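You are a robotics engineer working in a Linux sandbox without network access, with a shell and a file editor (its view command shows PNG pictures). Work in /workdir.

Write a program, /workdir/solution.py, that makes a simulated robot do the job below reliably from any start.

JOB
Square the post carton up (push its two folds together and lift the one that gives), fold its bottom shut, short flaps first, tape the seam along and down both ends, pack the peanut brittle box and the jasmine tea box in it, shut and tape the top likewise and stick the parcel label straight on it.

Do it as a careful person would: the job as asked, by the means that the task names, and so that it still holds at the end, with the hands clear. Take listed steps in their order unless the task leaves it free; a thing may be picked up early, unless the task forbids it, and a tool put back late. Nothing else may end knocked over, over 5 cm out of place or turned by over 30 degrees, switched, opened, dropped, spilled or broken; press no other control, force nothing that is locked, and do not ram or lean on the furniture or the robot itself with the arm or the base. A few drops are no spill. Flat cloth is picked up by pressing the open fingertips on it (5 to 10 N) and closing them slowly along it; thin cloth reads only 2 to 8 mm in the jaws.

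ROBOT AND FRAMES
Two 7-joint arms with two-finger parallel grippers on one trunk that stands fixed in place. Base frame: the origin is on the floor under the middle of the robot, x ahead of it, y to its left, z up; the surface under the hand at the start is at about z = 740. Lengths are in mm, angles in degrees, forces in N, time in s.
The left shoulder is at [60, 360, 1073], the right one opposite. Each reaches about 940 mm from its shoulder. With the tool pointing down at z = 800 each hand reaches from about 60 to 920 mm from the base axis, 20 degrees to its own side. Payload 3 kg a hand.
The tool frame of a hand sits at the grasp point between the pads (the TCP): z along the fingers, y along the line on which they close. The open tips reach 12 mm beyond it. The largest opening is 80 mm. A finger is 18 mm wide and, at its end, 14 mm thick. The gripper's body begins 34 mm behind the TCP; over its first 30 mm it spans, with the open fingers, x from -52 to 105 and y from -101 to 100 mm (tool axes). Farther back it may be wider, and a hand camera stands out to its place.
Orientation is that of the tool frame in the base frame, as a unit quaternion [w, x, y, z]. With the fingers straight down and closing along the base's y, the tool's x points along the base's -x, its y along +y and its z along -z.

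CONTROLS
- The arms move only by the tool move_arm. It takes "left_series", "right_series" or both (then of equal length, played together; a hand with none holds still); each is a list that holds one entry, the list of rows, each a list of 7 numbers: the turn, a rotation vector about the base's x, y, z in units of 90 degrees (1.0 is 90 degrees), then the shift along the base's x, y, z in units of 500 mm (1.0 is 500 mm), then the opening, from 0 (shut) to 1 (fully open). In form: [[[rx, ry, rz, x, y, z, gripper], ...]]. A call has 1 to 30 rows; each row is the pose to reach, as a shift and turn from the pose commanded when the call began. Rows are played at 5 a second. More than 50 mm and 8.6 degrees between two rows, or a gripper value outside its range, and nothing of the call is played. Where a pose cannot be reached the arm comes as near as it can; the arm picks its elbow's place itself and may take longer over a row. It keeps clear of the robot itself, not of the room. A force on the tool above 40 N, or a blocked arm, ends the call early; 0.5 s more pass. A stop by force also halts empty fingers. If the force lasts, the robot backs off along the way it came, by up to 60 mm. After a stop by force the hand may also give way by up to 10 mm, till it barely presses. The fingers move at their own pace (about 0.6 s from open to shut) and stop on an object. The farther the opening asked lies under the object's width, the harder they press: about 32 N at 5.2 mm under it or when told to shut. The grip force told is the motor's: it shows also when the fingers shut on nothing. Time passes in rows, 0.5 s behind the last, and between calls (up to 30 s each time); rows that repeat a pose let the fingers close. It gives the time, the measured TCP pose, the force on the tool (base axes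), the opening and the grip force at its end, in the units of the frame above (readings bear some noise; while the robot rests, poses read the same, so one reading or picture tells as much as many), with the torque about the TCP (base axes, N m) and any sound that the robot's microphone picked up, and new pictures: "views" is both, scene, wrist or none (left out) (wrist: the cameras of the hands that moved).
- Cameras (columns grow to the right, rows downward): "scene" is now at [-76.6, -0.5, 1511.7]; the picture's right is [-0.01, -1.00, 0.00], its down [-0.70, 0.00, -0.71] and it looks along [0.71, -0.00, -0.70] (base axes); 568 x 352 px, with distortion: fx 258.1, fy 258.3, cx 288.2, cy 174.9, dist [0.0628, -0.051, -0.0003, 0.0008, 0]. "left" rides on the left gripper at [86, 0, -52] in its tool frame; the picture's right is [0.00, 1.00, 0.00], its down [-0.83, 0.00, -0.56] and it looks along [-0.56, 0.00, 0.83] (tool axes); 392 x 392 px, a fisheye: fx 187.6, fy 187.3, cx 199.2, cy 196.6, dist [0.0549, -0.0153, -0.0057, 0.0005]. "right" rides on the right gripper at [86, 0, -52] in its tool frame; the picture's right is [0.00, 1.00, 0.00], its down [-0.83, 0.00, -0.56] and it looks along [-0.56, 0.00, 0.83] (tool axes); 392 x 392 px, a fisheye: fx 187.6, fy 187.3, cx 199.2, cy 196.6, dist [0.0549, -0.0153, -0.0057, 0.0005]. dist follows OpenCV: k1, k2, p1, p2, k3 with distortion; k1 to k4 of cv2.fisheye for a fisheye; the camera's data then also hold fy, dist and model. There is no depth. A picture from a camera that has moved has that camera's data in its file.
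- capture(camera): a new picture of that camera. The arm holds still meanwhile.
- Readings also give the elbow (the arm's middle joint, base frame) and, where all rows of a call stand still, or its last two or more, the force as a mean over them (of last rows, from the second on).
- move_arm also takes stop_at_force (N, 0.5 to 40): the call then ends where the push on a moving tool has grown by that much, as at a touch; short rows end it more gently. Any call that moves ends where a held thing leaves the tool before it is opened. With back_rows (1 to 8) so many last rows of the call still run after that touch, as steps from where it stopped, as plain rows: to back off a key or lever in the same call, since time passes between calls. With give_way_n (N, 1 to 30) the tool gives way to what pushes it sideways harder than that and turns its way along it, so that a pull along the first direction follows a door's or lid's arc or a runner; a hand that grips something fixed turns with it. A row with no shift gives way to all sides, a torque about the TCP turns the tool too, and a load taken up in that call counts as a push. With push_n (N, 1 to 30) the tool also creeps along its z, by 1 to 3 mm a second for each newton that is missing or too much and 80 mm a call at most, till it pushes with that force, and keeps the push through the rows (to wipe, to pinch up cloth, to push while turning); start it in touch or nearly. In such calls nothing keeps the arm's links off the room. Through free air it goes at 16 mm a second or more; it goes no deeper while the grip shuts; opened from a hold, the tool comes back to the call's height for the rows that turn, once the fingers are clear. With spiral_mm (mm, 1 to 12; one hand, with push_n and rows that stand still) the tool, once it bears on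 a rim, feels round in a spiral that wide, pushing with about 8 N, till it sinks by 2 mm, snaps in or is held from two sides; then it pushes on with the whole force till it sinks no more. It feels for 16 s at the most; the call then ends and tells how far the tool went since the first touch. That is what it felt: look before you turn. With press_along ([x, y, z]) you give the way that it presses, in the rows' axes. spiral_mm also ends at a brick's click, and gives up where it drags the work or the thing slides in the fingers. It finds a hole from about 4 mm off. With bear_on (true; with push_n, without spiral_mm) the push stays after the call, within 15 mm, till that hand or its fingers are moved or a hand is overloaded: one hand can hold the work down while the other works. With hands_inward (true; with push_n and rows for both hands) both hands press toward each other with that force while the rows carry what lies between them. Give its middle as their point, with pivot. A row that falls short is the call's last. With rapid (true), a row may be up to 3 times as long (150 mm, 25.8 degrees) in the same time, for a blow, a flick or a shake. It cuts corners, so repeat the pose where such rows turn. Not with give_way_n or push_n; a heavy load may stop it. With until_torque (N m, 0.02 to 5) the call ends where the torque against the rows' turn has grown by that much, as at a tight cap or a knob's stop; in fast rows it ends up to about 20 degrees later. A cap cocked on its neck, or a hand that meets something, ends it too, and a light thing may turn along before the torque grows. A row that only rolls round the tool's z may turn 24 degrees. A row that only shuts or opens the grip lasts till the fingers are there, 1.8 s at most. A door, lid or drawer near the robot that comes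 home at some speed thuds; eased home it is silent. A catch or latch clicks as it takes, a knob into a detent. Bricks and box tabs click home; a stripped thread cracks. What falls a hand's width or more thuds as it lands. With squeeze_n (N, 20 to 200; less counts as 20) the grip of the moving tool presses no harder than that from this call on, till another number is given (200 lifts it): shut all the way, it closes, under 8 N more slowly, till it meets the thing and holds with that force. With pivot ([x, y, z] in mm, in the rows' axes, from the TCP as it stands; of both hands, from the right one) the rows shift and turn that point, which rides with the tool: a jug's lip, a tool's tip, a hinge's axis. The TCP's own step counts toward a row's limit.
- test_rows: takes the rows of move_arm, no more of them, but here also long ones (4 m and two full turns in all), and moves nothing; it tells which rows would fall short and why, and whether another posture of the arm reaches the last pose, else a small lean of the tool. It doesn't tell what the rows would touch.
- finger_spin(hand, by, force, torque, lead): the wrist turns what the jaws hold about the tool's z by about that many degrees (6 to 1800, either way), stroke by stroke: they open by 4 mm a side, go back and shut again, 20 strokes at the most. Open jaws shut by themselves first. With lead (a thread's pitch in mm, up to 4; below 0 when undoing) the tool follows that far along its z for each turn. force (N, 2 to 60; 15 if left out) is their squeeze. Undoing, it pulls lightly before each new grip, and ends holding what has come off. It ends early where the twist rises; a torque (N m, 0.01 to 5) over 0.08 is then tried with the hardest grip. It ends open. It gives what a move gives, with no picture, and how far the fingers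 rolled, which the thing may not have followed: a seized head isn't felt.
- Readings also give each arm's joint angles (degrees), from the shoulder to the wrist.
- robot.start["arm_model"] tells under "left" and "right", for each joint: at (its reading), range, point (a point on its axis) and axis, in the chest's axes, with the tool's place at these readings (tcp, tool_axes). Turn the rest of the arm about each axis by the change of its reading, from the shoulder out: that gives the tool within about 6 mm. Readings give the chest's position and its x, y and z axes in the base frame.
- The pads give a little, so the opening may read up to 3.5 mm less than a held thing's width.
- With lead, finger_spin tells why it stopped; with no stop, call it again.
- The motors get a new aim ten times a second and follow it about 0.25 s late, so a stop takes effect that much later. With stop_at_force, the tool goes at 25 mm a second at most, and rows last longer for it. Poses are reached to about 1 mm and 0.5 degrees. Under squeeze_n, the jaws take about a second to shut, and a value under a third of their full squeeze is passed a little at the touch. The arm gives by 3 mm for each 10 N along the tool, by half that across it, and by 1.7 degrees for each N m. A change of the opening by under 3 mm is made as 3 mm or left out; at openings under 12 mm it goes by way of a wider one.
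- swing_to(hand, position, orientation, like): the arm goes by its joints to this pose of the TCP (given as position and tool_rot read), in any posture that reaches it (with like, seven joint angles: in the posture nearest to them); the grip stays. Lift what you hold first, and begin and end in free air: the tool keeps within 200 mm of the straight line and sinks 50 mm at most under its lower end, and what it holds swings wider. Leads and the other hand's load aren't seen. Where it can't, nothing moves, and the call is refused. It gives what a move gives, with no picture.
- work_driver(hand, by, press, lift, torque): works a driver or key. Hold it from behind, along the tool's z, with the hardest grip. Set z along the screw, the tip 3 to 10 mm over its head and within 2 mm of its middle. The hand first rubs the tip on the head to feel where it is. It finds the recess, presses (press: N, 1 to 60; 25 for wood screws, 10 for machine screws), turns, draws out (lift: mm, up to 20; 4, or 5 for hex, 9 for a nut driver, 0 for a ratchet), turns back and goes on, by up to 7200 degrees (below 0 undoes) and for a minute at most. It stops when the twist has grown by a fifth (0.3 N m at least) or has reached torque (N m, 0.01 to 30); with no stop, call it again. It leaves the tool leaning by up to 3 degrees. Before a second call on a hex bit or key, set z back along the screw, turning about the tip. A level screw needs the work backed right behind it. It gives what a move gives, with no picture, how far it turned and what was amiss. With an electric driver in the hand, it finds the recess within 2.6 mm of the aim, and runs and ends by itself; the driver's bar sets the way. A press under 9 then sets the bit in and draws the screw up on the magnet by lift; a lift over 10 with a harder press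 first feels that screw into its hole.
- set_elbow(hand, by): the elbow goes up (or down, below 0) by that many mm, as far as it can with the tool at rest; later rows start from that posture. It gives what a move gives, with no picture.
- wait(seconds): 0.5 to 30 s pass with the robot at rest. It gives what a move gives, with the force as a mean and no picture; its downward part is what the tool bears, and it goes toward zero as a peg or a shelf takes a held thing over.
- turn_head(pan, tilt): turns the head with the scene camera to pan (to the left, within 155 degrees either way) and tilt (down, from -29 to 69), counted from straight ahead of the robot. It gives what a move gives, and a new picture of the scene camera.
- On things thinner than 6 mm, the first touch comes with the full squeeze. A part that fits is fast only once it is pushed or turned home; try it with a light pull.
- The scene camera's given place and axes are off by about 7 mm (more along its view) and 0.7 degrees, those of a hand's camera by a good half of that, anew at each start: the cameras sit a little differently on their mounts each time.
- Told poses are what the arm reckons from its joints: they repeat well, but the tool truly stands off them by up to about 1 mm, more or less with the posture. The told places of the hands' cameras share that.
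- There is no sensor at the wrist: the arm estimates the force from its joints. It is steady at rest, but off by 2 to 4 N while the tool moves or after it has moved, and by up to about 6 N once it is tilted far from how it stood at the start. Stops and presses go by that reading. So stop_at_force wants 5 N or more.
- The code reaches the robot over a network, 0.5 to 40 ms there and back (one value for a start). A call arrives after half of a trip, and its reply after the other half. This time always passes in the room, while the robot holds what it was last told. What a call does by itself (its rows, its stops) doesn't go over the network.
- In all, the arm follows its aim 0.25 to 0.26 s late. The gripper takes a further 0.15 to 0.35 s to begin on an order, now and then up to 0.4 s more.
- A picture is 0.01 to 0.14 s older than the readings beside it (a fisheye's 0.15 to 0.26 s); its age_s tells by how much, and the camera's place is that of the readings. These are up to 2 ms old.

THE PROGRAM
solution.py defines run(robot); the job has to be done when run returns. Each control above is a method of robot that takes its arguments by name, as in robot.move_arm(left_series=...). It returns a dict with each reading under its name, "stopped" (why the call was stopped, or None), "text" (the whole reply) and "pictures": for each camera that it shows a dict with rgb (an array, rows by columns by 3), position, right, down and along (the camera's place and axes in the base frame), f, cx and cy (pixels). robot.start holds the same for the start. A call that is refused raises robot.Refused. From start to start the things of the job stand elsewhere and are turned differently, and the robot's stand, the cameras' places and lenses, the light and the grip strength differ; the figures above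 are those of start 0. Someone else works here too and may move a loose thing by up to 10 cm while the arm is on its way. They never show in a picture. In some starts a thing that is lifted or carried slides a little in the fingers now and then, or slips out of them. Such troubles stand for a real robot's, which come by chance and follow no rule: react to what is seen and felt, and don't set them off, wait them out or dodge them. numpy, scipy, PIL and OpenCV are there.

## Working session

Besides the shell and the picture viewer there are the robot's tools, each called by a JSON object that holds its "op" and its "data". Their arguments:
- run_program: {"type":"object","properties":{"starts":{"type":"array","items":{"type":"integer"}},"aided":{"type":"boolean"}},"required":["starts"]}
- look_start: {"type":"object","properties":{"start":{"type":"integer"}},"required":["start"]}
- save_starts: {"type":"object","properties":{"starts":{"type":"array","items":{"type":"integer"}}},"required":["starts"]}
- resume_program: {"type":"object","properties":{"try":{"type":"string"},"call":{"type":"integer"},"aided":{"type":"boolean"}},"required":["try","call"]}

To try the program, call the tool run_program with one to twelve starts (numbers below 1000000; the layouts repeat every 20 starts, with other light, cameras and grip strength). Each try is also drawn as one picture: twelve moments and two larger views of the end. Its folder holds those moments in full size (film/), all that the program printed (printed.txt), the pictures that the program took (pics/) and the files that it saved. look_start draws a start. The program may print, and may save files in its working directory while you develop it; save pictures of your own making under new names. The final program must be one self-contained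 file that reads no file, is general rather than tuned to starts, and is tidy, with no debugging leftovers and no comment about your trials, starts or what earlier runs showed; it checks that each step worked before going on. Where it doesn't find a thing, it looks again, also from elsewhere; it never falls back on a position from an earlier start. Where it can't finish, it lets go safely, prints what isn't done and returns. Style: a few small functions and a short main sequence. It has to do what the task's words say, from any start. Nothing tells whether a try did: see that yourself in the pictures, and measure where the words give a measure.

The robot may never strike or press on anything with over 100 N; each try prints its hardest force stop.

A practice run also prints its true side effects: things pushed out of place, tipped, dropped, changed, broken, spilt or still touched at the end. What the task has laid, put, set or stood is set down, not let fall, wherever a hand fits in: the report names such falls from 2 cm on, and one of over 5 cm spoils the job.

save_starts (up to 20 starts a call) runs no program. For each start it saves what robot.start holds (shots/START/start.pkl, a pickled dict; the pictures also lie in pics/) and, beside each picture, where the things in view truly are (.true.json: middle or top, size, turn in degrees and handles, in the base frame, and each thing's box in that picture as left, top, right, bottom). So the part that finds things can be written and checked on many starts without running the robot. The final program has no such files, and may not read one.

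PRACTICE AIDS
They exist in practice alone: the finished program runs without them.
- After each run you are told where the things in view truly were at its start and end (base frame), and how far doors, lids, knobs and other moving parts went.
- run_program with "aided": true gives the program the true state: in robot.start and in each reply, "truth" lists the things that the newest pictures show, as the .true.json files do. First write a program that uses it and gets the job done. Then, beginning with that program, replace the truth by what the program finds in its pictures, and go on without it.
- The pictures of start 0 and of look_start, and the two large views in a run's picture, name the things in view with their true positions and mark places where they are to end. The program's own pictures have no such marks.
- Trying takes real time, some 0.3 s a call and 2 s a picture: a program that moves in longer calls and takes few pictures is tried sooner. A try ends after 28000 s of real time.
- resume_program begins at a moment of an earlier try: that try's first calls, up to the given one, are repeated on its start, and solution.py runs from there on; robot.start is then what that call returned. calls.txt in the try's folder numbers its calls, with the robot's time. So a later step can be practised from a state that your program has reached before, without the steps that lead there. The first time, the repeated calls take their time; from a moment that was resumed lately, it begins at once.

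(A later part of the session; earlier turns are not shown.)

{"op": "run_program", "data": {"starts": [46,48,50,51,52,53,54,55,56,57,58,59], "aided": true}}

```text
start 46: the program ran to its end; ended at 1122 s after 550 calls; force stops 0; side effects: none; picture: runs/097_start46/film.png
truly, at the start (base frame, mm): peanut brittle box middle [489.0, -53.0, 758.0], turned -86.0 degrees; post carton inside top [609.0, -260.0, 818.0], turned -78.0 degrees; jasmine tea box middle [535.0, 158.0, 760.0], turned -99.0 degrees; parcel label middle [639.0, 20.0, 815.0], turned -89.0 degrees; post carton front bottom flap middle [566.0, -269.0, 742.0], turned to 0.0 degrees (shut 90.0, open 0.0); post carton left bottom flap middle [563.0, -234.0, 748.0], turned to 0.0 degrees (shut 90.0, open 0.0); post carton back bottom flap middle [596.0, -416.0, 751.0], turned to 0.0 degrees (shut 90.0, open 0.0); label feeder middle [665.0, 21.0, 777.0], turned -89.0 degrees; post carton left wall middle [646.0, -217.0, 748.0], turned to 2.0 degrees (shut 90.0, open 0.0); post carton back wall middle [683.0, -398.0, 751.0], turned to 178.0 degrees (shut 90.0, open 0.0)
truly, at the end (base frame, mm): post carton middle [609.0, -315.0, 792.0], turned -174.0 degrees; parcel label middle [598.0, -209.0, 845.0], turned -83.0 degrees; post carton right top flap middle [527.0, -247.0, 839.0], turned to 89.8 degrees (shut 90.0, open 0.0)
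truly, parts that move: post carton front bottom flap turns from 90 (shut) to 0 (open) degrees: 0 at the start, -1.5 to 90.3 on the way, 90 at the end; post carton left bottom flap turns from 90 (shut) to 0 (open) degrees: 0 at the start, 0 to 123 on the way, 89.7 at the end; post carton back bottom flap turns from 90 (shut) to 0 (open) degrees: 0 at the start, -2.1 to 90.3 on the way, 90 at the end; post carton left wall turns from 90 (shut) to 0 (open) degrees: 2 at the start, 2 to 133.3 on the way, 89.8 at the end; post carton back wall turns from 90 (shut) to 0 (open) degrees: 178 at the start, 46.7 to 178 on the way, 90.2 at the end; post carton left top flap turns from 90 (shut) to 0 (open) degrees: 0 at the start, 0 to 123.6 on the way, 89.8 at the end; post carton back top flap turns from 90 (shut) to 0 (open) degrees: 0 at the start, -61.7 to 90.3 on the way, 90.2 at the end; post carton front top flap turns from 90 (shut) to 0 (open) degrees: 0 at the start, -62.7 to 90.3 on the way, 90 at the end
#504 Backing off: the label is not straight on the parcel
#550 DONE 1121.7

start 48: the program ran to its end; ended at 1089 s after 525 calls; force stops 0; side effects: none; picture: runs/097_start48/film.png
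truly, at the start (base frame, mm): post carton middle [570.0, -179.0, 742.0], turned -102.0 degrees; peanut brittle box middle [481.0, 61.0, 758.0], turned -27.0 degrees; post carton inside top [526.0, -169.0, 818.0], turned -102.0 degrees; jasmine tea box middle [609.0, 204.0, 760.0], turned -36.0 degrees; parcel label middle [742.0, 23.0, 815.0], turned -89.0 degrees; post carton front bottom flap middle [483.0, -160.0, 742.0], turned to 0.0 degrees (shut 90.0, open 0.0); post carton left bottom flap middle [494.0, -127.0, 748.0], turned to 0.0 degrees (shut 90.0, open 0.0); post carton back bottom flap middle [452.0, -307.0, 751.0], turned to 0.0 degrees (shut 90.0, open 0.0); post carton left wall middle [577.0, -144.0, 748.0], turned to 2.0 degrees (shut 90.0, open 0.0); post carton back wall middle [539.0, -325.0, 751.0], turned to 178.0 degrees (shut 90.0, open 0.0); label feeder middle [768.0, 23.0, 777.0], turned -89.0 degrees; post carton left top flap middle [660.0, -162.0, 748.0], turned to 0.0 degrees (shut 90.0, open 0.0); post carton front top flap middle [656.0, -197.0, 742.0], turned to 0.0 degrees (shut 90.0, open 0.0); post carton back top flap middle [625.0, -344.0, 751.0], turned to 0.0 degrees (shut 90.0, open 0.0)
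truly, at the end (base frame, mm): post carton middle [610.0, -315.0, 792.0], turned -171.0 degrees; parcel label middle [593.0, -211.0, 845.0], turned -81.0 degrees; post carton right top flap middle [525.0, -251.0, 839.0], turned to 89.8 degrees (shut 90.0, open 0.0)
truly, parts that move: post carton front bottom flap turns from 90 (shut) to 0 (open) degrees: 0 at the start, -1.5 to 90.3 on the way, 90 at the end; post carton left bottom flap turns from 90 (shut) to 0 (open) degrees: 0 at the start, 0 to 121.9 on the way, 89.7 at the end; post carton back bottom flap turns from 90 (shut) to 0 (open) degrees: 0 at the start, -2.1 to 90.3 on the way, 90 at the end; post carton left wall turns from 90 (shut) to 0 (open) degrees: 2 at the start, 2 to 133 on the way, 89.7 at the end; post carton back wall turns from 90 (shut) to 0 (open) degrees: 178 at the start, 47 to 178 on the way, 90.3 at the end; post carton left top flap turns from 90 (shut) to 0 (open) degrees: 0 at the start, 0 to 124.5 on the way, 89.8 at the end; post carton front top flap turns from 90 (shut) to 0 (open) degrees: 0 at the start, -61.3 to 90.3 on the way, 90.1 at the end; post carton back top flap turns from 90 (shut) to 0 (open) degrees: 0 at the start, -61.6 to 90.3 on the way, 90.1 at the end
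#525 DONE 1088.7

start 50: the program ran to its end; ended at 1090 s after 539 calls; force stops 0; side effects: none; picture: runs/097_start50/film.png
truly, at the start (base frame, mm): post carton middle [528.0, -133.0, 742.0], turned -62.0 degrees; peanut brittle box middle [540.0, 50.0, 758.0], turned 6.0 degrees; post carton inside top [489.0, -154.0, 818.0], turned -62.0 degrees; jasmine tea box middle [542.0, 150.0, 760.0], turned 55.0 degrees; parcel label middle [688.0, 23.0, 815.0], turned -94.0 degrees; post carton back bottom flap middle [521.0, -307.0, 751.0], turned to 0.0 degrees (shut 90.0, open 0.0); post carton front bottom flap middle [450.0, -175.0, 742.0], turned to 0.0 degrees (shut 90.0, open 0.0); post carton left bottom flap middle [437.0, -142.0, 748.0], turned to 0.0 degrees (shut 90.0, open 0.0); post carton back wall middle [599.0, -264.0, 751.0], turned to 178.0 degrees (shut 90.0, open 0.0); post carton left wall middle [511.0, -102.0, 748.0], turned to 2.0 degrees (shut 90.0, open 0.0); label feeder middle [713.0, 21.0, 777.0], turned -94.0 degrees; post carton back top flap middle [678.0, -222.0, 751.0], turned to 0.0 degrees (shut 90.0, open 0.0); post carton left top flap middle [586.0, -61.0, 748.0], turned to 0.0 degrees (shut 90.0, open 0.0); post carton front top flap middle [606.0, -90.0, 742.0], turned to 0.0 degrees (shut 90.0, open 0.0); red tape gun middle [613.0, -559.0, 769.0], turned 0.0 degrees
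truly, at the end (base frame, mm): post carton middle [607.0, -316.0, 792.0], turned -173.0 degrees; parcel label middle [593.0, -211.0, 845.0], turned -83.0 degrees; red tape gun middle [613.0, -558.0, 769.0], turned -1.0 degrees; post carton right top flap middle [525.0, -248.0, 839.0], turned to 89.8 degrees (shut 90.0, open 0.0)
truly, parts that move: post carton back bottom flap turns from 90 (shut) to 0 (open) degrees: 0 at the start, -2.1 to 90.3 on the way, 90 at the end; post carton front bottom flap turns from 90 (shut) to 0 (open) degrees: 0 at the start, -1.5 to 90.3 on the way, 90 at the end; post carton left bottom flap turns from 90 (shut) to 0 (open) degrees: 0 at the start, 0 to 119.9 on the way, 89.7 at the end; post carton back wall turns from 90 (shut) to 0 (open) degrees: 178 at the start, 46.6 to 178 on the way, 90.3 at the end; post carton left wall turns from 90 (shut) to 0 (open) degrees: 2 at the start, 2 to 133.4 on the way, 89.7 at the end; post carton back top flap turns from 90 (shut) to 0 (open) degrees: 0 at the start, -61.2 to 90.3 on the way, 90.1 at the end; post carton left top flap turns from 90 (shut) to 0 (open) degrees: 0 at the start, -0.2 to 124.4 on the way, 89.8 at the end; post carton front top flap turns from 90 (shut) to 0 (open) degrees: 0 at the start, -63.6 to 90.3 on the way, 90.1 at the end
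#539 DONE 1090.2

start 51: the program ran to its end; ended at 155 s after 88 calls; force stops 0; side effects: none; picture: runs/097_start51/film.png
truly, at the start (base frame, mm): post carton middle [680.0, -215.0, 742.0], turned -108.0 degrees; peanut brittle box middle [585.0, -10.0, 758.0], turned 75.0 degrees; post carton inside top [637.0, -201.0, 818.0], turned -108.0 degrees; jasmine tea box middle [627.0, 165.0, 760.0], turned -163.0 degrees; parcel label middle [783.0, 34.0, 815.0], turned -75.0 degrees; post carton back bottom flap middle [548.0, -330.0, 751.0], turned to 0.0 degrees (shut 90.0, open 0.0); post carton back wall middle [633.0, -357.0, 751.0], turned to 178.0 degrees (shut 90.0, open 0.0); post carton front bottom flap middle [595.0, -187.0, 742.0], turned to 0.0 degrees (shut 90.0, open 0.0); label feeder middle [808.0, 41.0, 777.0], turned -75.0 degrees; post carton left bottom flap middle [610.0, -155.0, 748.0], turned to 0.0 degrees (shut 90.0, open 0.0); post carton back top flap middle [717.0, -385.0, 751.0], turned to 0.0 degrees (shut 90.0, open 0.0); post carton left wall middle [691.0, -182.0, 748.0], turned to 2.0 degrees (shut 90.0, open 0.0); post carton front top flap middle [764.0, -243.0, 742.0], turned to 0.0 degrees (shut 90.0, open 0.0); post carton left top flap middle [771.0, -208.0, 748.0], turned to 0.0 degrees (shut 90.0, open 0.0); red tape gun middle [702.0, -604.0, 769.0], turned -4.0 degrees
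truly, at the end (base frame, mm): post carton middle [680.0, -215.0, 742.0], turned -108.0 degrees; peanut brittle box middle [585.0, -10.0, 758.0], turned 75.0 degrees; post carton inside top [637.0, -201.0, 818.0], turned -108.0 degrees; jasmine tea box middle [627.0, 165.0, 760.0], turned -163.0 degrees; parcel label middle [783.0, 34.0, 815.0], turned -75.0 degrees
truly, parts that move: post carton back bottom flap turns from 90 (shut) to 0 (open) degrees: 0 at the start, 0 to 0 on the way, 0 at the end; post carton back wall turns from 90 (shut) to 0 (open) degrees: 178 at the start, 178 to 178 on the way, 178 at the end; post carton front bottom flap turns from 90 (shut) to 0 (open) degrees: 0 at the start, 0 to 0 on the way, 0 at the end; post carton left bottom flap turns from 90 (shut) to 0 (open) degrees: 0 at the start, 0 to 0 on the way, 0 at the end; post carton back top flap turns from 90 (shut) to 0 (open) degrees: 0 at the start, 0 to 0 on the way, 0 at the end; post carton left wall turns from 90 (shut) to 0 (open) degrees: 2 at the start, 2 to 2 on the way, 2 at the end; post carton front top flap turns from 90 (shut) to 0 (open) degrees: 0 at the start, 0 to 0 on the way, 0 at the end; post carton left top flap turns from 90 (shut) to 0 (open) degrees: 0 at the start, 0 to 0 on the way, 0 at the end
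#43 Backing off: a pose is out of reach
#56 Backing off: a pose is out of reach
#68 Backing off: a pose is out of reach
#81 Backing off: a pose is out of reach
#88 NOT DONE square the carton up

start 52: the program ran to its end; ended at 1069 s after 522 calls; force stops 0; side effects: none; picture: runs/097_start52/film.png
truly, at the start (base frame, mm): post carton middle [607.0, -178.0, 742.0], turned -95.0 degrees; peanut brittle box middle [595.0, 42.0, 758.0], turned 167.0 degrees; post carton inside top [563.0, -174.0, 818.0], turned -95.0 degrees; jasmine tea box middle [639.0, 143.0, 760.0], turned 43.0 degrees; parcel label middle [785.0, 123.0, 815.0], turned -80.0 degrees; post carton front bottom flap middle [519.0, -170.0, 742.0], turned to 0.0 degrees (shut 90.0, open 0.0); post carton left bottom flap middle [526.0, -136.0, 748.0], turned to 0.0 degrees (shut 90.0, open 0.0); post carton back bottom flap middle [506.0, -320.0, 751.0], turned to 0.0 degrees (shut 90.0, open 0.0); label feeder middle [811.0, 127.0, 777.0], turned -80.0 degrees; post carton left wall middle [610.0, -143.0, 748.0], turned to 2.0 degrees (shut 90.0, open 0.0); post carton back wall middle [594.0, -327.0, 751.0], turned to 178.0 degrees (shut 90.0, open 0.0); post carton left top flap middle [695.0, -151.0, 748.0], turned to 0.0 degrees (shut 90.0, open 0.0); post carton front top flap middle [696.0, -186.0, 742.0], turned to 0.0 degrees (shut 90.0, open 0.0); post carton back top flap middle [683.0, -335.0, 751.0], turned to 0.0 degrees (shut 90.0, open 0.0); red tape gun middle [682.0, -542.0, 769.0], turned 23.0 degrees
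truly, at the end (base frame, mm): post carton middle [609.0, -314.0, 792.0], turned -173.0 degrees; parcel label middle [600.0, -208.0, 845.0], turned -83.0 degrees; post carton right top flap middle [527.0, -246.0, 839.0], turned to 89.8 degrees (shut 90.0, open 0.0)
truly, parts that move: post carton front bottom flap turns from 90 (shut) to 0 (open) degrees: 0 at the start, -1.5 to 90.3 on the way, 90 at the end; post carton left bottom flap turns from 90 (shut) to 0 (open) degrees: 0 at the start, 0 to 119.8 on the way, 89.7 at the end; post carton back bottom flap turns from 90 (shut) to 0 (open) degrees: 0 at the start, -2.1 to 90.3 on the way, 90 at the end; post carton left wall turns from 90 (shut) to 0 (open) degrees: 2 at the start, 2 to 133.4 on the way, 89.8 at the end; post carton back wall turns from 90 (shut) to 0 (open) degrees: 178 at the start, 46.6 to 178 on the way, 90.2 at the end; post carton left top flap turns from 90 (shut) to 0 (open) degrees: 0 at the start, 0 to 123.8 on the way, 89.8 at the end; post carton front top flap turns from 90 (shut) to 0 (open) degrees: 0 at the start, -62.5 to 90.3 on the way, 90.1 at the end; post carton back top flap turns from 90 (shut) to 0 (open) degrees: 0 at the start, -61 to 90.3 on the way, 90.1 at the end
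#522 DONE 1068.7

start 53: the program ran to its end; ended at 1118 s after 539 calls; force stops 0; side effects: none; picture: runs/097_start53/film.png
truly, at the start (base frame, mm): post carton middle [616.0, -299.0, 742.0], turned -87.0 degrees; peanut brittle box middle [540.0, -72.0, 758.0], turned -21.0 degrees; post carton inside top [571.0, -302.0, 818.0], turned -87.0 degrees; jasmine tea box middle [554.0, 116.0, 760.0], turned -18.0 degrees; parcel label middle [695.0, -13.0, 815.0], turned -69.0 degrees; label feeder middle [719.0, -4.0, 777.0], turned -69.0 degrees; post carton back bottom flap middle [536.0, -454.0, 751.0], turned to 0.0 degrees (shut 90.0, open 0.0); post carton back wall middle [625.0, -449.0, 751.0], turned to 178.0 degrees (shut 90.0, open 0.0); post carton front bottom flap middle [527.0, -304.0, 742.0], turned to 0.0 degrees (shut 90.0, open 0.0); post carton left bottom flap middle [529.0, -269.0, 748.0], turned to 0.0 degrees (shut 90.0, open 0.0); post carton back top flap middle [713.0, -443.0, 751.0], turned to 0.0 degrees (shut 90.0, open 0.0); post carton left wall middle [614.0, -264.0, 748.0], turned to 2.0 degrees (shut 90.0, open 0.0); red tape gun middle [614.0, -665.0, 769.0], turned 27.0 degrees; post carton front top flap middle [705.0, -294.0, 742.0], turned to 0.0 degrees (shut 90.0, open 0.0); post carton left top flap middle [699.0, -259.0, 748.0], turned to 0.0 degrees (shut 90.0, open 0.0)
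truly, at the end (base frame, mm): post carton middle [617.0, -316.0, 792.0], turned -173.0 degrees; parcel label middle [608.0, -211.0, 845.0], turned -83.0 degrees; red tape gun middle [615.0, -665.0, 769.0], turned 27.0 degrees; post carton right top flap middle [535.0, -249.0, 839.0], turned to 89.8 degrees (shut 90.0, open 0.0)
truly, parts that move: post carton back bottom flap turns from 90 (shut) to 0 (open) degrees: 0 at the start, -2.1 to 90.3 on the way, 90 at the end; post carton back wall turns from 90 (shut) to 0 (open) degrees: 178 at the start, 47 to 178 on the way, 90.2 at the end; post carton front bottom flap turns from 90 (shut) to 0 (open) degrees: 0 at the start, -1.4 to 90.3 on the way, 90 at the end; post carton left bottom flap turns from 90 (shut) to 0 (open) degrees: 0 at the start, 0 to 119.5 on the way, 89.7 at the end; post carton back top flap turns from 90 (shut) to 0 (open) degrees: 0 at the start, -61.4 to 90.3 on the way, 90.1 at the end; post carton left wall turns from 90 (shut) to 0 (open) degrees: 2 at the start, 2 to 133 on the way, 89.8 at the end; post carton front top flap turns from 90 (shut) to 0 (open) degrees: 0 at the start, -60.7 to 90.3 on the way, 90.1 at the end; post carton left top flap turns from 90 (shut) to 0 (open) degrees: 0 at the start, 0 to 122.3 on the way, 89.8 at the end
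#539 DONE 1118.2

start 54: the program ran to its end; ended at 1094 s after 525 calls; force stops 0; side effects: none; picture: runs/097_start54/film.png
truly, at the start (base frame, mm): post carton middle [592.0, -275.0, 742.0], turned -90.0 degrees; peanut brittle box middle [436.0, -30.0, 758.0], turned 89.0 degrees; post carton inside top [548.0, -275.0, 818.0], turned -90.0 degrees; jasmine tea box middle [548.0, 25.0, 760.0], turned -169.0 degrees; parcel label middle [667.0, -20.0, 815.0], turned -90.0 degrees; label feeder middle [693.0, -20.0, 777.0], turned -90.0 degrees; post carton left bottom flap middle [507.0, -240.0, 748.0], turned to 0.0 degrees (shut 90.0, open 0.0); post carton front bottom flap middle [503.0, -275.0, 742.0], turned to 0.0 degrees (shut 90.0, open 0.0); post carton back bottom flap middle [503.0, -425.0, 751.0], turned to 0.0 degrees (shut 90.0, open 0.0); post carton left wall middle [592.0, -240.0, 748.0], turned to 2.0 degrees (shut 90.0, open 0.0); post carton back wall middle [592.0, -425.0, 751.0], turned to 178.0 degrees (shut 90.0, open 0.0); post carton left top flap middle [677.0, -240.0, 748.0], turned to 0.0 degrees (shut 90.0, open 0.0); post carton front top flap middle [681.0, -275.0, 742.0], turned to 0.0 degrees (shut 90.0, open 0.0); post carton back top flap middle [681.0, -425.0, 751.0], turned to 0.0 degrees (shut 90.0, open 0.0)
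truly, at the end (base frame, mm): post carton middle [611.0, -316.0, 792.0], turned -172.0 degrees; parcel label middle [597.0, -214.0, 845.0], turned -83.0 degrees; post carton right top flap middle [528.0, -250.0, 839.0], turned to 89.8 degrees (shut 90.0, open 0.0); red tape gun middle [601.0, -687.0, 769.0], turned 10.0 degrees
truly, parts that move: post carton left bottom flap turns from 90 (shut) to 0 (open) degrees: 0 at the start, 0 to 121.2 on the way, 89.7 at the end; post carton front bottom flap turns from 90 (shut) to 0 (open) degrees: 0 at the start, -1.5 to 90.3 on the way, 90 at the end; post carton back bottom flap turns from 90 (shut) to 0 (open) degrees: 0 at the start, -2.1 to 90.3 on the way, 90 at the end; post carton left wall turns from 90 (shut) to 0 (open) degrees: 2 at the start, 2 to 133.4 on the way, 89.8 at the end; post carton back wall turns from 90 (shut) to 0 (open) degrees: 178 at the start, 46.6 to 178 on the way, 90.2 at the end; post carton left top flap turns from 90 (shut) to 0 (open) degrees: 0 at the start, 0 to 124 on the way, 89.8 at the end; post carton front top flap turns from 90 (shut) to 0 (open) degrees: 0 at the start, -61.1 to 90.3 on the way, 90.1 at the end; post carton back top flap turns from 90 (shut) to 0 (open) degrees: 0 at the start, -59.8 to 90.3 on the way, 90.1 at the end
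#525 DONE 1093.6

start 55: the program ran to its end; ended at 1110 s after 539 calls; force stops 0; side effects: none; picture: runs/097_start55/film.png
truly, at the start (base frame, mm): peanut brittle box middle [564.0, -52.0, 758.0], turned -21.0 degrees; post carton inside top [589.0, -276.0, 818.0], turned -74.0 degrees; jasmine tea box middle [552.0, 80.0, 760.0], turned 7.0 degrees; parcel label middle [728.0, -17.0, 815.0], turned -79.0 degrees; post carton back bottom flap middle [589.0, -432.0, 751.0], turned to 0.0 degrees (shut 90.0, open 0.0); post carton back wall middle [674.0, -407.0, 751.0], turned to 178.0 degrees (shut 90.0, open 0.0); red tape gun middle [630.0, -636.0, 769.0], turned 4.0 degrees; post carton front bottom flap middle [547.0, -288.0, 742.0], turned to 0.0 degrees (shut 90.0, open 0.0); post carton left bottom flap middle [541.0, -253.0, 748.0], turned to 0.0 degrees (shut 90.0, open 0.0); post carton back top flap middle [759.0, -382.0, 751.0], turned to 0.0 degrees (shut 90.0, open 0.0); post carton left wall middle [622.0, -230.0, 748.0], turned to 2.0 degrees (shut 90.0, open 0.0); post carton front top flap middle [717.0, -238.0, 742.0], turned to 0.0 degrees (shut 90.0, open 0.0); post carton left top flap middle [704.0, -206.0, 748.0], turned to 0.0 degrees (shut 90.0, open 0.0)
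truly, at the end (base frame, mm): post carton middle [618.0, -315.0, 792.0], turned -173.0 degrees; parcel label middle [611.0, -207.0, 845.0], turned -83.0 degrees; post carton right top flap middle [536.0, -247.0, 839.0], turned to 89.8 degrees (shut 90.0, open 0.0)
truly, parts that move: post carton back bottom flap turns from 90 (shut) to 0 (open) degrees: 0 at the start, -2.1 to 90.3 on the way, 90 at the end; post carton back wall turns from 90 (shut) to 0 (open) degrees: 178 at the start, 46.9 to 178 on the way, 90.2 at the end; post carton front bottom flap turns from 90 (shut) to 0 (open) degrees: 0 at the start, -1.5 to 90.3 on the way, 90 at the end; post carton left bottom flap turns from 90 (shut) to 0 (open) degrees: 0 at the start, 0 to 123.3 on the way, 89.7 at the end; post carton back top flap turns from 90 (shut) to 0 (open) degrees: 0 at the start, -59.9 to 90.3 on the way, 90.1 at the end; post carton left wall turns from 90 (shut) to 0 (open) degrees: 2 at the start, 2 to 133.1 on the way, 89.8 at the end; post carton front top flap turns from 90 (shut) to 0 (open) degrees: 0 at the start, -62.6 to 90.3 on the way, 90.1 at the end; post carton left top flap turns from 90 (shut) to 0 (open) degrees: 0 at the start, 0 to 122 on the way, 89.8 at the end
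#539 DONE 1109.8

start 56: the program ran to its end; ended at 1118 s after 539 calls; force stops 0; side effects: none; picture: runs/097_start56/film.png
truly, at the start (base frame, mm): peanut brittle box middle [580.0, 50.0, 758.0], turned 161.0 degrees; post carton inside top [610.0, -161.0, 818.0], turned -95.0 degrees; jasmine tea box middle [602.0, 135.0, 760.0], turned -3.0 degrees; parcel label middle [767.0, 80.0, 815.0], turned -90.0 degrees; post carton back bottom flap middle [552.0, -306.0, 751.0], turned to 0.0 degrees (shut 90.0, open 0.0); post carton back wall middle [640.0, -314.0, 751.0], turned to 178.0 degrees (shut 90.0, open 0.0); post carton front bottom flap middle [566.0, -156.0, 742.0], turned to 0.0 degrees (shut 90.0, open 0.0); post carton back top flap middle [729.0, -322.0, 751.0], turned to 0.0 degrees (shut 90.0, open 0.0); post carton left bottom flap middle [573.0, -122.0, 748.0], turned to 0.0 degrees (shut 90.0, open 0.0); post carton left wall middle [658.0, -130.0, 748.0], turned to 2.0 degrees (shut 90.0, open 0.0); label feeder middle [793.0, 80.0, 777.0], turned -90.0 degrees; post carton left top flap middle [742.0, -138.0, 748.0], turned to 0.0 degrees (shut 90.0, open 0.0); red tape gun middle [701.0, -586.0, 769.0], turned 10.0 degrees
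truly, at the end (base frame, mm): post carton middle [623.0, -314.0, 792.0], turned -173.0 degrees; parcel label middle [610.0, -208.0, 845.0], turned -83.0 degrees
truly, parts that move: post carton back bottom flap turns from 90 (shut) to 0 (open) degrees: 0 at the start, -2.1 to 90.3 on the way, 90 at the end; post carton back wall turns from 90 (shut) to 0 (open) degrees: 178 at the start, 46.7 to 178 on the way, 90.2 at the end; post carton front bottom flap turns from 90 (shut) to 0 (open) degrees: 0 at the start, -1.5 to 90.3 on the way, 90 at the end; post carton back top flap turns from 90 (shut) to 0 (open) degrees: 0 at the start, -60.1 to 90.3 on the way, 90.1 at the end; post carton left bottom flap turns from 90 (shut) to 0 (open) degrees: 0 at the start, 0 to 121.9 on the way, 89.7 at the end; post carton left wall turns from 90 (shut) to 0 (open) degrees: 2 at the start, 2 to 133.3 on the way, 89.8 at the end; post carton left top flap turns from 90 (shut) to 0 (open) degrees: 0 at the start, 0 to 124.3 on the way, 89.8 at the end; post carton front top flap turns from 90 (shut) to 0 (open) degrees: 0 at the start, -62.7 to 90.3 on the way, 90.1 at the end
#539 DONE 1118.1

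start 57: the program ran to its end; ended at 1143 s after 558 calls; force stops 0; side effects: none; picture: runs/097_start57/film.png
truly, at the start (base frame, mm): peanut brittle box middle [529.0, -88.0, 758.0], turned -25.0 degrees; post carton inside top [523.0, -316.0, 818.0], turned -92.0 degrees; jasmine tea box middle [524.0, 17.0, 760.0], turned -83.0 degrees; parcel label middle [662.0, 17.0, 815.0], turned -69.0 degrees; post carton back bottom flap middle [473.0, -464.0, 751.0], turned to 0.0 degrees (shut 90.0, open 0.0); post carton front bottom flap middle [479.0, -314.0, 742.0], turned to 0.0 degrees (shut 90.0, open 0.0); post carton left bottom flap middle [484.0, -279.0, 748.0], turned to 0.0 degrees (shut 90.0, open 0.0); post carton back wall middle [562.0, -467.0, 751.0], turned to 178.0 degrees (shut 90.0, open 0.0); post carton left wall middle [569.0, -283.0, 748.0], turned to 2.0 degrees (shut 90.0, open 0.0); post carton back top flap middle [651.0, -471.0, 751.0], turned to 0.0 degrees (shut 90.0, open 0.0); post carton left top flap middle [654.0, -286.0, 748.0], turned to 0.0 degrees (shut 90.0, open 0.0); label feeder middle [686.0, 26.0, 777.0], turned -69.0 degrees
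truly, at the end (base frame, mm): post carton middle [619.0, -314.0, 792.0], turned -173.0 degrees; parcel label middle [606.0, -208.0, 845.0], turned -83.0 degrees; post carton right top flap middle [536.0, -246.0, 839.0], turned to 89.8 degrees (shut 90.0, open 0.0)
truly, parts that move: post carton back bottom flap turns from 90 (shut) to 0 (open) degrees: 0 at the start, -2.1 to 90.3 on the way, 90 at the end; post carton front bottom flap turns from 90 (shut) to 0 (open) degrees: 0 at the start, -1.5 to 90.3 on the way, 90 at the end; post carton left bottom flap turns from 90 (shut) to 0 (open) degrees: 0 at the start, 0 to 122.7 on the way, 89.7 at the end; post carton back wall turns from 90 (shut) to 0 (open) degrees: 178 at the start, 47.4 to 178 on the way, 90.2 at the end; post carton left wall turns from 90 (shut) to 0 (open) degrees: 2 at the start, 2 to 132.6 on the way, 89.8 at the end; post carton back top flap turns from 90 (shut) to 0 (open) degrees: 0 at the start, -61.1 to 90.3 on the way, 90.1 at the end; post carton left top flap turns from 90 (shut) to 0 (open) degrees: 0 at the start, -0.1 to 121.3 on the way, 89.8 at the end; post carton front top flap turns from 90 (shut) to 0 (open) degrees: 0 at the start, -61.4 to 90.3 on the way, 90.1 at the end
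#558 DONE 1143.1

start 58: the program ran to its end; ended at 1101 s after 540 calls; force stops 0; side effects: none; picture: runs/097_start58/film.png
truly, at the start (base frame, mm): post carton middle [620.0, -99.0, 742.0], turned -96.0 degrees; peanut brittle box middle [409.0, 51.0, 758.0], turned 112.0 degrees; post carton inside top [575.0, -95.0, 818.0], turned -96.0 degrees; jasmine tea box middle [398.0, 187.0, 760.0], turned -109.0 degrees; parcel label middle [532.0, 170.0, 815.0], turned -65.0 degrees; label feeder middle [555.0, 181.0, 777.0], turned -65.0 degrees; post carton back wall middle [605.0, -249.0, 751.0], turned to 178.0 degrees (shut 90.0, open 0.0); post carton back bottom flap middle [516.0, -240.0, 751.0], turned to 0.0 degrees (shut 90.0, open 0.0); post carton back top flap middle [693.0, -257.0, 751.0], turned to 0.0 degrees (shut 90.0, open 0.0); red tape gun middle [529.0, -521.0, 769.0], turned 5.0 degrees; post carton front bottom flap middle [531.0, -91.0, 742.0], turned to 0.0 degrees (shut 90.0, open 0.0); post carton left wall middle [623.0, -64.0, 748.0], turned to 2.0 degrees (shut 90.0, open 0.0); post carton front top flap middle [708.0, -108.0, 742.0], turned to 0.0 degrees (shut 90.0, open 0.0); post carton left bottom flap middle [539.0, -56.0, 748.0], turned to 0.0 degrees (shut 90.0, open 0.0); post carton left top flap middle [708.0, -73.0, 748.0], turned to 0.0 degrees (shut 90.0, open 0.0); leaflet middle [910.0, -151.0, 873.0], turned -91.0 degrees
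truly, at the end (base frame, mm): post carton middle [610.0, -313.0, 792.0], turned -174.0 degrees; parcel label middle [603.0, -206.0, 845.0], turned -84.0 degrees; red tape gun middle [530.0, -522.0, 769.0], turned 4.0 degrees; label feeder middle [555.0, 181.0, 777.0], turned -65.0 degrees; post carton right top flap middle [528.0, -245.0, 839.0], turned to 89.8 degrees (shut 90.0, open 0.0)
truly, parts that move: post carton back wall turns from 90 (shut) to 0 (open) degrees: 178 at the start, 47.1 to 178 on the way, 90.2 at the end; post carton back bottom flap turns from 90 (shut) to 0 (open) degrees: 0 at the start, -2.1 to 90.3 on the way, 90 at the end; post carton back top flap turns from 90 (shut) to 0 (open) degrees: 0 at the start, -61.6 to 90.3 on the way, 90.1 at the end; post carton front bottom flap turns from 90 (shut) to 0 (open) degrees: 0 at the start, -1.5 to 90.3 on the way, 90 at the end; post carton left wall turns from 90 (shut) to 0 (open) degrees: 2 at the start, 2 to 132.9 on the way, 89.8 at the end; post carton front top flap turns from 90 (shut) to 0 (open) degrees: 0 at the start, -62.6 to 90.3 on the way, 90.1 at the end; post carton left bottom flap turns from 90 (shut) to 0 (open) degrees: 0 at the start, 0 to 119.5 on the way, 89.7 at the end; post carton left top flap turns from 90 (shut) to 0 (open) degrees: 0 at the start, -0.1 to 122.4 on the way, 89.8 at the end
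#540 DONE 1101.4

start 59: the program ran to its end; ended at 1094 s after 539 calls; force stops 0; side effects: none; picture: runs/097_start59/film.png
truly, at the start (base frame, mm): post carton middle [642.0, -225.0, 742.0], turned -90.0 degrees; peanut brittle box middle [614.0, 32.0, 758.0], turned -96.0 degrees; post carton inside top [597.0, -225.0, 818.0], turned -90.0 degrees; jasmine tea box middle [525.0, 179.0, 760.0], turned 162.0 degrees; parcel label middle [717.0, 30.0, 815.0], turned -90.0 degrees; post carton back bottom flap middle [553.0, -375.0, 751.0], turned to 0.0 degrees (shut 90.0, open 0.0); post carton back wall middle [642.0, -375.0, 751.0], turned to 178.0 degrees (shut 90.0, open 0.0); post carton back top flap middle [731.0, -375.0, 751.0], turned to 0.0 degrees (shut 90.0, open 0.0); post carton front bottom flap middle [553.0, -225.0, 742.0], turned to 0.0 degrees (shut 90.0, open 0.0); label feeder middle [743.0, 30.0, 777.0], turned -90.0 degrees; post carton left bottom flap middle [557.0, -190.0, 748.0], turned to 0.0 degrees (shut 90.0, open 0.0); post carton left wall middle [642.0, -190.0, 748.0], turned to 2.0 degrees (shut 90.0, open 0.0); post carton front top flap middle [731.0, -225.0, 742.0], turned to 0.0 degrees (shut 90.0, open 0.0); post carton left top flap middle [727.0, -190.0, 748.0], turned to 0.0 degrees (shut 90.0, open 0.0); red tape gun middle [651.0, -636.0, 769.0], turned 10.0 degrees; leaflet middle [991.0, -300.0, 873.0], turned -90.0 degrees
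truly, at the end (base frame, mm): post carton middle [618.0, -316.0, 792.0], turned -173.0 degrees; parcel label middle [606.0, -211.0, 845.0], turned -83.0 degrees; post carton right top flap middle [536.0, -248.0, 839.0], turned to 89.8 degrees (shut 90.0, open 0.0)
truly, parts that move: post carton back bottom flap turns from 90 (shut) to 0 (open) degrees: 0 at the start, -2.1 to 90.3 on the way, 90 at the end; post carton back wall turns from 90 (shut) to 0 (open) degrees: 178 at the start, 46.7 to 178 on the way, 90.2 at the end; post carton back top flap turns from 90 (shut) to 0 (open) degrees: 0 at the start, -61.1 to 90.3 on the way, 90.1 at the end; post carton front bottom flap turns from 90 (shut) to 0 (open) degrees: 0 at the start, -1.5 to 90.3 on the way, 90 at the end; post carton left bottom flap turns from 90 (shut) to 0 (open) degrees: 0 at the start, 0 to 125.1 on the way, 89.7 at the end; post carton left wall turns from 90 (shut) to 0 (open) degrees: 2 at the start, 2 to 133.3 on the way, 89.8 at the end; post carton front top flap turns from 90 (shut) to 0 (open) degrees: 0 at the start, -63.1 to 90.3 on the way, 90.1 at the end; post carton left top flap turns from 90 (shut) to 0 (open) degrees: 0 at the start, 0 to 122.5 on the way, 89.8 at the end
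#539 DONE 1093.9
```

```bash
cd /workdir; ls; ls src dev; wc -l src/*.py; ls runs | tail -20
```

```text
__pycache__
dev
pics
runs
shots
solution.py
src
start0
dev:
all.sh
c1.py
c2.py
c3.py
c4.py
c4b.py
c5.py
c6.py
c7.py
c8.py
cam.py
crop.py
dry.py
dry2.py
ev.py
extra_far.py
farx.sh
fl.py
g1.py
g2.py
k1.py
k10.py
k2.py
k3.py
k4.py
k5.py
k6.py
k7.py
k8.py
k9.py
kin.py
last.py
lay.py
lib0.py
lib1.py
mont.py
p1.py
rep.sh
sg.py
sq.py
src_ctx6
sub.py
sv.py
sw.py
t1.py
t2.py
t3.py
t4.py
t5.py
t6.py
tp.py
v.py
world.py
z1.py
z2.py
z3.py

src:
a_base.py
b_types.py
c2_moving.py
c_vision.py
d_steps.py
e_main.py
mk.sh
x_dev.py
x_truth.py
z_dev.py
z_whole.py
  252 src/a_base.py
   35 src/b_types.py
  281 src/c2_moving.py
  224 src/c_vision.py
  601 src/d_steps.py
   47 src/e_main.py
   57 src/x_dev.py
   61 src/x_truth.py
   36 src/z_dev.py
   20 src/z_whole.py
 1614 total
090_start48
090_start49
091_start46
092_start48
093_start47
094_start46
095_start45
096_start47
097_start46
097_start48
097_start50
097_start51
097_start52
097_start53
097_start54
097_start55
097_start56
097_start57
097_start58
097_start59
```

```bash
cd /workdir/src; cat a_base.py b_types.py
```

```text
"""Squares up a post carton, shuts and tapes its bottom, packs it, shuts and tapes its top, and labels it.

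Lengths are in mm and angles in degrees. A pose is (position, rotation matrix, opening in mm) of a hand.
"""
import re
from collections import namedtuple
from functools import partial
from itertools import product

import cv2
import numpy as np
from scipy.ndimage import map_coordinates
from scipy.optimize import least_squares
from scipy.spatial.transform import Rotation

HANDS = ("left", "right")
X, Y, Z = np.eye(3)
TABLE = 740.0
BOARD = 3.5                         # thickness of the card
LENGTH, WIDTH, DEPTH = 220.0, 150.0, 101.0
FLAP = 75.0
END, SIDE = 111.5, 76.75            # from the carton's middle to the hinges of its short and long flaps
SHORT_DROP = 4.0                    # the short flaps hinge that much nearer to the middle of the walls
FLAPS = ("left", "right", "near", "far")
BOTTOM_UP = TABLE + FLAP + DEPTH + 1    # heights of the upper hinges
UPRIGHT = TABLE + BOARD / 2 + DEPTH
TIP = 12.0                          # the fingertips reach that far beyond the TCP


class Failed(Exception):
    """A step did not work."""


# ---------------------------------------------------------------- geometry

def vec(*values):
    return np.array(values, float)


def unit(v):
    return np.asarray(v, float) / np.linalg.norm(v)


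def sin(angle):
    return np.sin(np.radians(angle))


def cos(angle):
    return np.cos(np.radians(angle))


def turn(axis, angle):
    return Rotation.from_rotvec(unit(axis) * np.radians(angle)).as_matrix()


def heading(yaw):
    """The level directions along and to the left of a yaw."""
    return vec(cos(yaw), sin(yaw), 0), vec(-sin(yaw), cos(yaw), 0)


def bearing(v):
    return np.degrees(np.arctan2(v[1], v[0]))


def tool(z, y):
    """The tool's rotation with the fingers along z, closing along y."""
    z = unit(z)
    y = unit(y - z * np.dot(y, z))
    return np.column_stack([np.cross(y, z), y, z])


def put(spot, rotation, point, opening=None):
    """The pose that puts a spot of the hand (tool frame) at a point."""
    return point - rotation @ vec(*spot), rotation, opening


def shifted(pose, shift):
    return (pose[0] + shift, *pose[1:])


def opened(pose, opening):
    return pose[0], pose[1], opening


# ---------------------------------------------------------------- the arms

DOWN = tool(-Z, Y)
CLEAR = 1090.0                      # at this height a hand is clear of everything on the table
LENS = 86, 0, -52
SHOULDER = {"left": vec(60, 360, 1073), "right": vec(60, -360, 1073)}
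PARKED = {"left": (vec(380, 330, 1120), DOWN, None), "right": (vec(380, -560, 1120), DOWN, None)}
POSTURE = {                         # joint angles that keep each task away from the joints' ends
    "left parked": [0, -43, 0, 150, 0, 73, 0], "right parked": [-30, -32, 0, 142, 0, 69, -30],
    "pinch": [80, 45, -10, 105, -115, 70, 68], "fold": [19, 42, 16, 96, 108, 61, -144],
    "hold seam": [89, 44, -39, 85, -21, 37, 78], "hold side": [43, 44, 0, 81, 59, 35, -91],
    "above": [-15, 0, 15, 118, 22, 66, 78], "pinch side": [75, 25, -10, 121, -106, 74, -30],
    "left clamp": [16, 25, 16, 119, 113, 66, -150], "right clamp": [-8, 22, -21, 124, 70, 111, -151],
    "left spread": [52, 33, -11, 89, 42, 43, -73], "right spread": [35, 4, -38, 127, 40, 57, -117],
    "stick label": [48, 36, 3, 100, -61, 32, 11], "pinch label": [45, 25, -5, 115, -100, 45, 45],
    "pack": [65, 15, -35, 112, 45, 50, 100], "rim": [50, 33, -5, 75, -10, 60, 55],
}


class Arms:
    """Plays waypoints on the robot and keeps track of what was commanded."""

    def __init__(self, robot):
        self.robot, self.state = robot, robot.start
        self.pose = {hand: (*self.measured(hand), min(80.0, self.width(hand))) for hand in HANDS}
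        self.taken = {}             # for a hand that holds something, the pose and posture in which it took it
        self.unplayed = {}          # the rest of a move that was stopped

    def measured(self, hand):
        w, x, y, z = self.state[hand + "_tool_rot"]
        return vec(*self.state[hand + "_position"]), Rotation.from_quat([x, y, z, w]).as_matrix()

    def width(self, hand):
        return self.state[hand + "_grip_width"]

    def rows(self, waypoints, step, swivel):
        """Even rows through the waypoints; the hands pass theirs together."""
        now = {hand: self.pose[hand] for hand in waypoints}
        rows = {hand: [] for hand in waypoints}
        for k in range(max(map(len, waypoints.values()))):
            legs = {}
            for hand, poses in waypoints.items():
                p, r, opening = poses[min(k, len(poses) - 1)]
                legs[hand] = p - now[hand][0], Rotation.from_matrix(r @ now[hand][1].T).as_rotvec(), opening
            count = max(max(np.linalg.norm(d) / step, np.degrees(np.linalg.norm(v)) / swivel) for d, v, _ in legs.values())
            for hand, (d, v, opening) in legs.items():
                p, r, before = now[hand]
                for t in np.linspace(0, 1, max(1, int(np.ceil(count))) + 1)[1:]:
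                    now[hand] = p + d * t, Rotation.from_rotvec(v * t).as_matrix() @ r, before if opening is None else opening
                    rows[hand].append(now[hand])
        return rows

    def move(self, step=40.0, swivel=7.5, hold=0, left=None, right=None, **options):
        """Moves through a pose or a list of poses for each hand. Returns why it ended early, or None."""
        waypoints = {hand: poses if isinstance(poses, list) else [poses]
                     for hand, poses in zip(HANDS, (left, right)) if poses is not None}
        rows = {hand: r + r[-1:] * hold for hand, r in self.rows(waypoints, step, swivel).items()}
        for first in range(0, len(next(iter(rows.values()))), 30):
            series = {}
            for hand in rows:
                p0, r0, _ = self.pose[hand]
                part = rows[hand][first:first + 30]
                series[hand + "_series"] = [[[*map(float, Rotation.from_matrix(r @ r0.T).as_rotvec() / (np.pi / 2)),
                                              *map(float, (p - p0) / 500), float(opening / 80)] for p, r, opening in part]]
                self.pose[hand] = part[-1]
            self.state = self.robot.move_arm(views="none", **series, **options)
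            reason = self.state["stopped"] or self.shortfall()
            if reason or "push_n" in options:
                for hand in HANDS if reason else rows:
                    self.pose[hand] = (*self.measured(hand), self.pose[hand][2])
            if reason:
                row = re.search(r"in row (\d+)", reason)
                self.unplayed = {hand: rows[hand][first + (int(row[1]) - 1 if row else 0):] for hand in rows}
                return reason
        return None

    def shortfall(self):
        misses = re.findall(r"short by ([\d.]+) mm and ([\d.]+) degrees", self.state["text"])
        return "a pose is out of reach" if any(float(mm) > 6 or float(angle) > 4 for mm, angle in misses) else None

    def go(self, **arguments):
        """A move that has to reach its end."""
        reason = self.move(**arguments)
        if reason:
            raise Failed(reason)

    def go_through(self, bearing_down=0, **arguments):
        """A move that goes on after a jolt has stopped it. A jolt also ends the left hand's bearing down, so that is renewed."""
        for _ in range(3):
            reason = self.move(**arguments)
            if not reason:
                return
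            if "limit" not in reason:
                break
            arguments.update(self.unplayed)
            if bearing_down:
                self.bear_down("left", bearing_down)
        raise Failed(reason)

    def rise(self, hand, height, **arguments):
        """Straight up to that height, unless the hand is higher."""
        if self.pose[hand][0][2] < height - 1:
            self.go(**{hand: shifted(self.pose[hand], Z * (height - self.pose[hand][0][2]))}, **arguments)

    def touch(self, hand, pose, force=6):
        """Creeps toward the pose until the hand touches. Returns how far short of the pose that was."""
        reason = self.move(step=3, stop_at_force=force, **{hand: pose})
        if not reason or "force" not in reason:
            raise Failed(reason or "the %s hand touched nothing" % hand)
        return np.linalg.norm(self.pose[hand][0] - pose[0])

    def bear_down(self, hand, force):
        self.go(hold=8, push_n=force, press_along=[0, 0, -1], bear_on=True, **{hand: self.pose[hand]})

    def grip(self, hand, opening, squeeze=200):
        self.taken.pop(hand, None)
        self.move(hold=3, squeeze_n=squeeze, **{hand: opened(self.pose[hand], opening)})

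    def holds(self, hand, force=2):
        return self.width(hand) > 1.5 and self.state[hand + "_gripper_force"] > force

    def take(self, hand, name, thinnest, thickest, openings=(0,)):
        """Grips a thing; one that could be crushed, by steps and no further than it takes to hold it."""
        grasp = self.pose[hand]
        for opening in openings:
            self.grip(hand, opening, 20 if opening else 200)
            if self.holds(hand, 5.5):
                break
        if not (self.holds(hand) and thinnest < self.width(hand) < thickest):
            self.grip(hand, grasp[2])
            raise Failed("the %s is not between the fingers" % name)
        self.taken[hand] = grasp, list(self.state[hand + "_joint angles"])

    def swing(self, hand, pose, like):
        """Goes to the pose by the joints, in the posture nearest to the angles given. Where there is no way, the hand
        goes by its parking place, and where there is none to that, it first edges toward it."""
        if pose[2] is not None and pose[2] != self.pose[hand][2]:
            self.grip(hand, pose[2])
        for _ in range(5):
            if self.swung(hand, pose, like):
                return
            if not self.swung(hand, PARKED[hand], POSTURE[hand + " parked"]):
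                self.edge_home(hand)
        raise Failed("the %s hand finds no way" % hand)

    def edge_home(self, hand):
        """Goes part of the way to the parking place, and bends the wrist forward if it is bent back."""
        self.rise(hand, CLEAR)
        position, rotation, opening = self.pose[hand]
        *_, bend, roll = self.state[hand + "_joint angles"]
        rotation = rotation @ turn(heading(roll if hand == "left" else -roll)[1], max(0, 15 - bend))
        self.move(**{hand: (position + (PARKED[hand][0] + Z * 50 - position) / 3, rotation, opening)})

    def swung(self, hand, pose, like):
        x, y, z, w = map(float, Rotation.from_matrix(pose[1]).as_quat())
        try:
            self.state = self.robot.swing_to(hand=hand, position=[*map(float, pose[0])], orientation=[w, x, y, z], like=like)
        except self.robot.Refused:
            return False
        self.pose[hand] = (*self.measured(hand), self.pose[hand][2])
        if self.state["stopped"]:
            raise Failed(self.state["stopped"])
        return True

    def picture(self, camera):
        return self.robot.capture(camera=camera)["pictures"][camera]


class Carton(namedtuple("Carton", "middle yaw hinge skew flaps", defaults=(90.0, (0.0, 0.0, 0.0, 0.0)))):
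    """The standing carton: its middle on the floor plan, the yaw of its seam, the height of its long flaps' hinges,
    the angle between its walls, and how far the left, right, near and far flap are folded in."""

    @property
    def along(self):
        return heading(self.yaw)[0]

    @property
    def across(self):
        return heading(self.yaw)[1]

    def at(self, x, y, z):
        return self.middle + self.along * x + self.across * y + Z * (self.hinge + z)

    def folded(self, **angles):
        return self._replace(flaps=tuple(angles.get(name, angle) for name, angle in zip(FLAPS, self.flaps)))


class Thing(namedtuple("Thing", "middle yaw size")):
    """An upright block on the table."""

    def outline(self):
        steps = np.linspace(-0.5, 0.5, 9)
        ring = [(a, b, 0) for t in steps for s in (-0.5, 0.5) for a, b in ((t, s), (s, t))]
        return self.middle + (np.array(ring) * self.size) @ turn(Z, self.yaw).T + Z * TABLE

    def gap(self, points):
        """How near the points come to it; below zero they are in it. Heights are sure, so a gap above counts fourfold."""
        local = (points - self.middle) @ turn(Z, self.yaw)
        outside = np.abs(local[:, :2]) - vec(*self.size[:2]) / 2
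        aside = np.linalg.norm(np.maximum(outside, 0), axis=1) + np.minimum(outside.max(axis=1), 0)
        return np.maximum(aside, 4 * (local[:, 2] - TABLE - self.size[2])).min()
```

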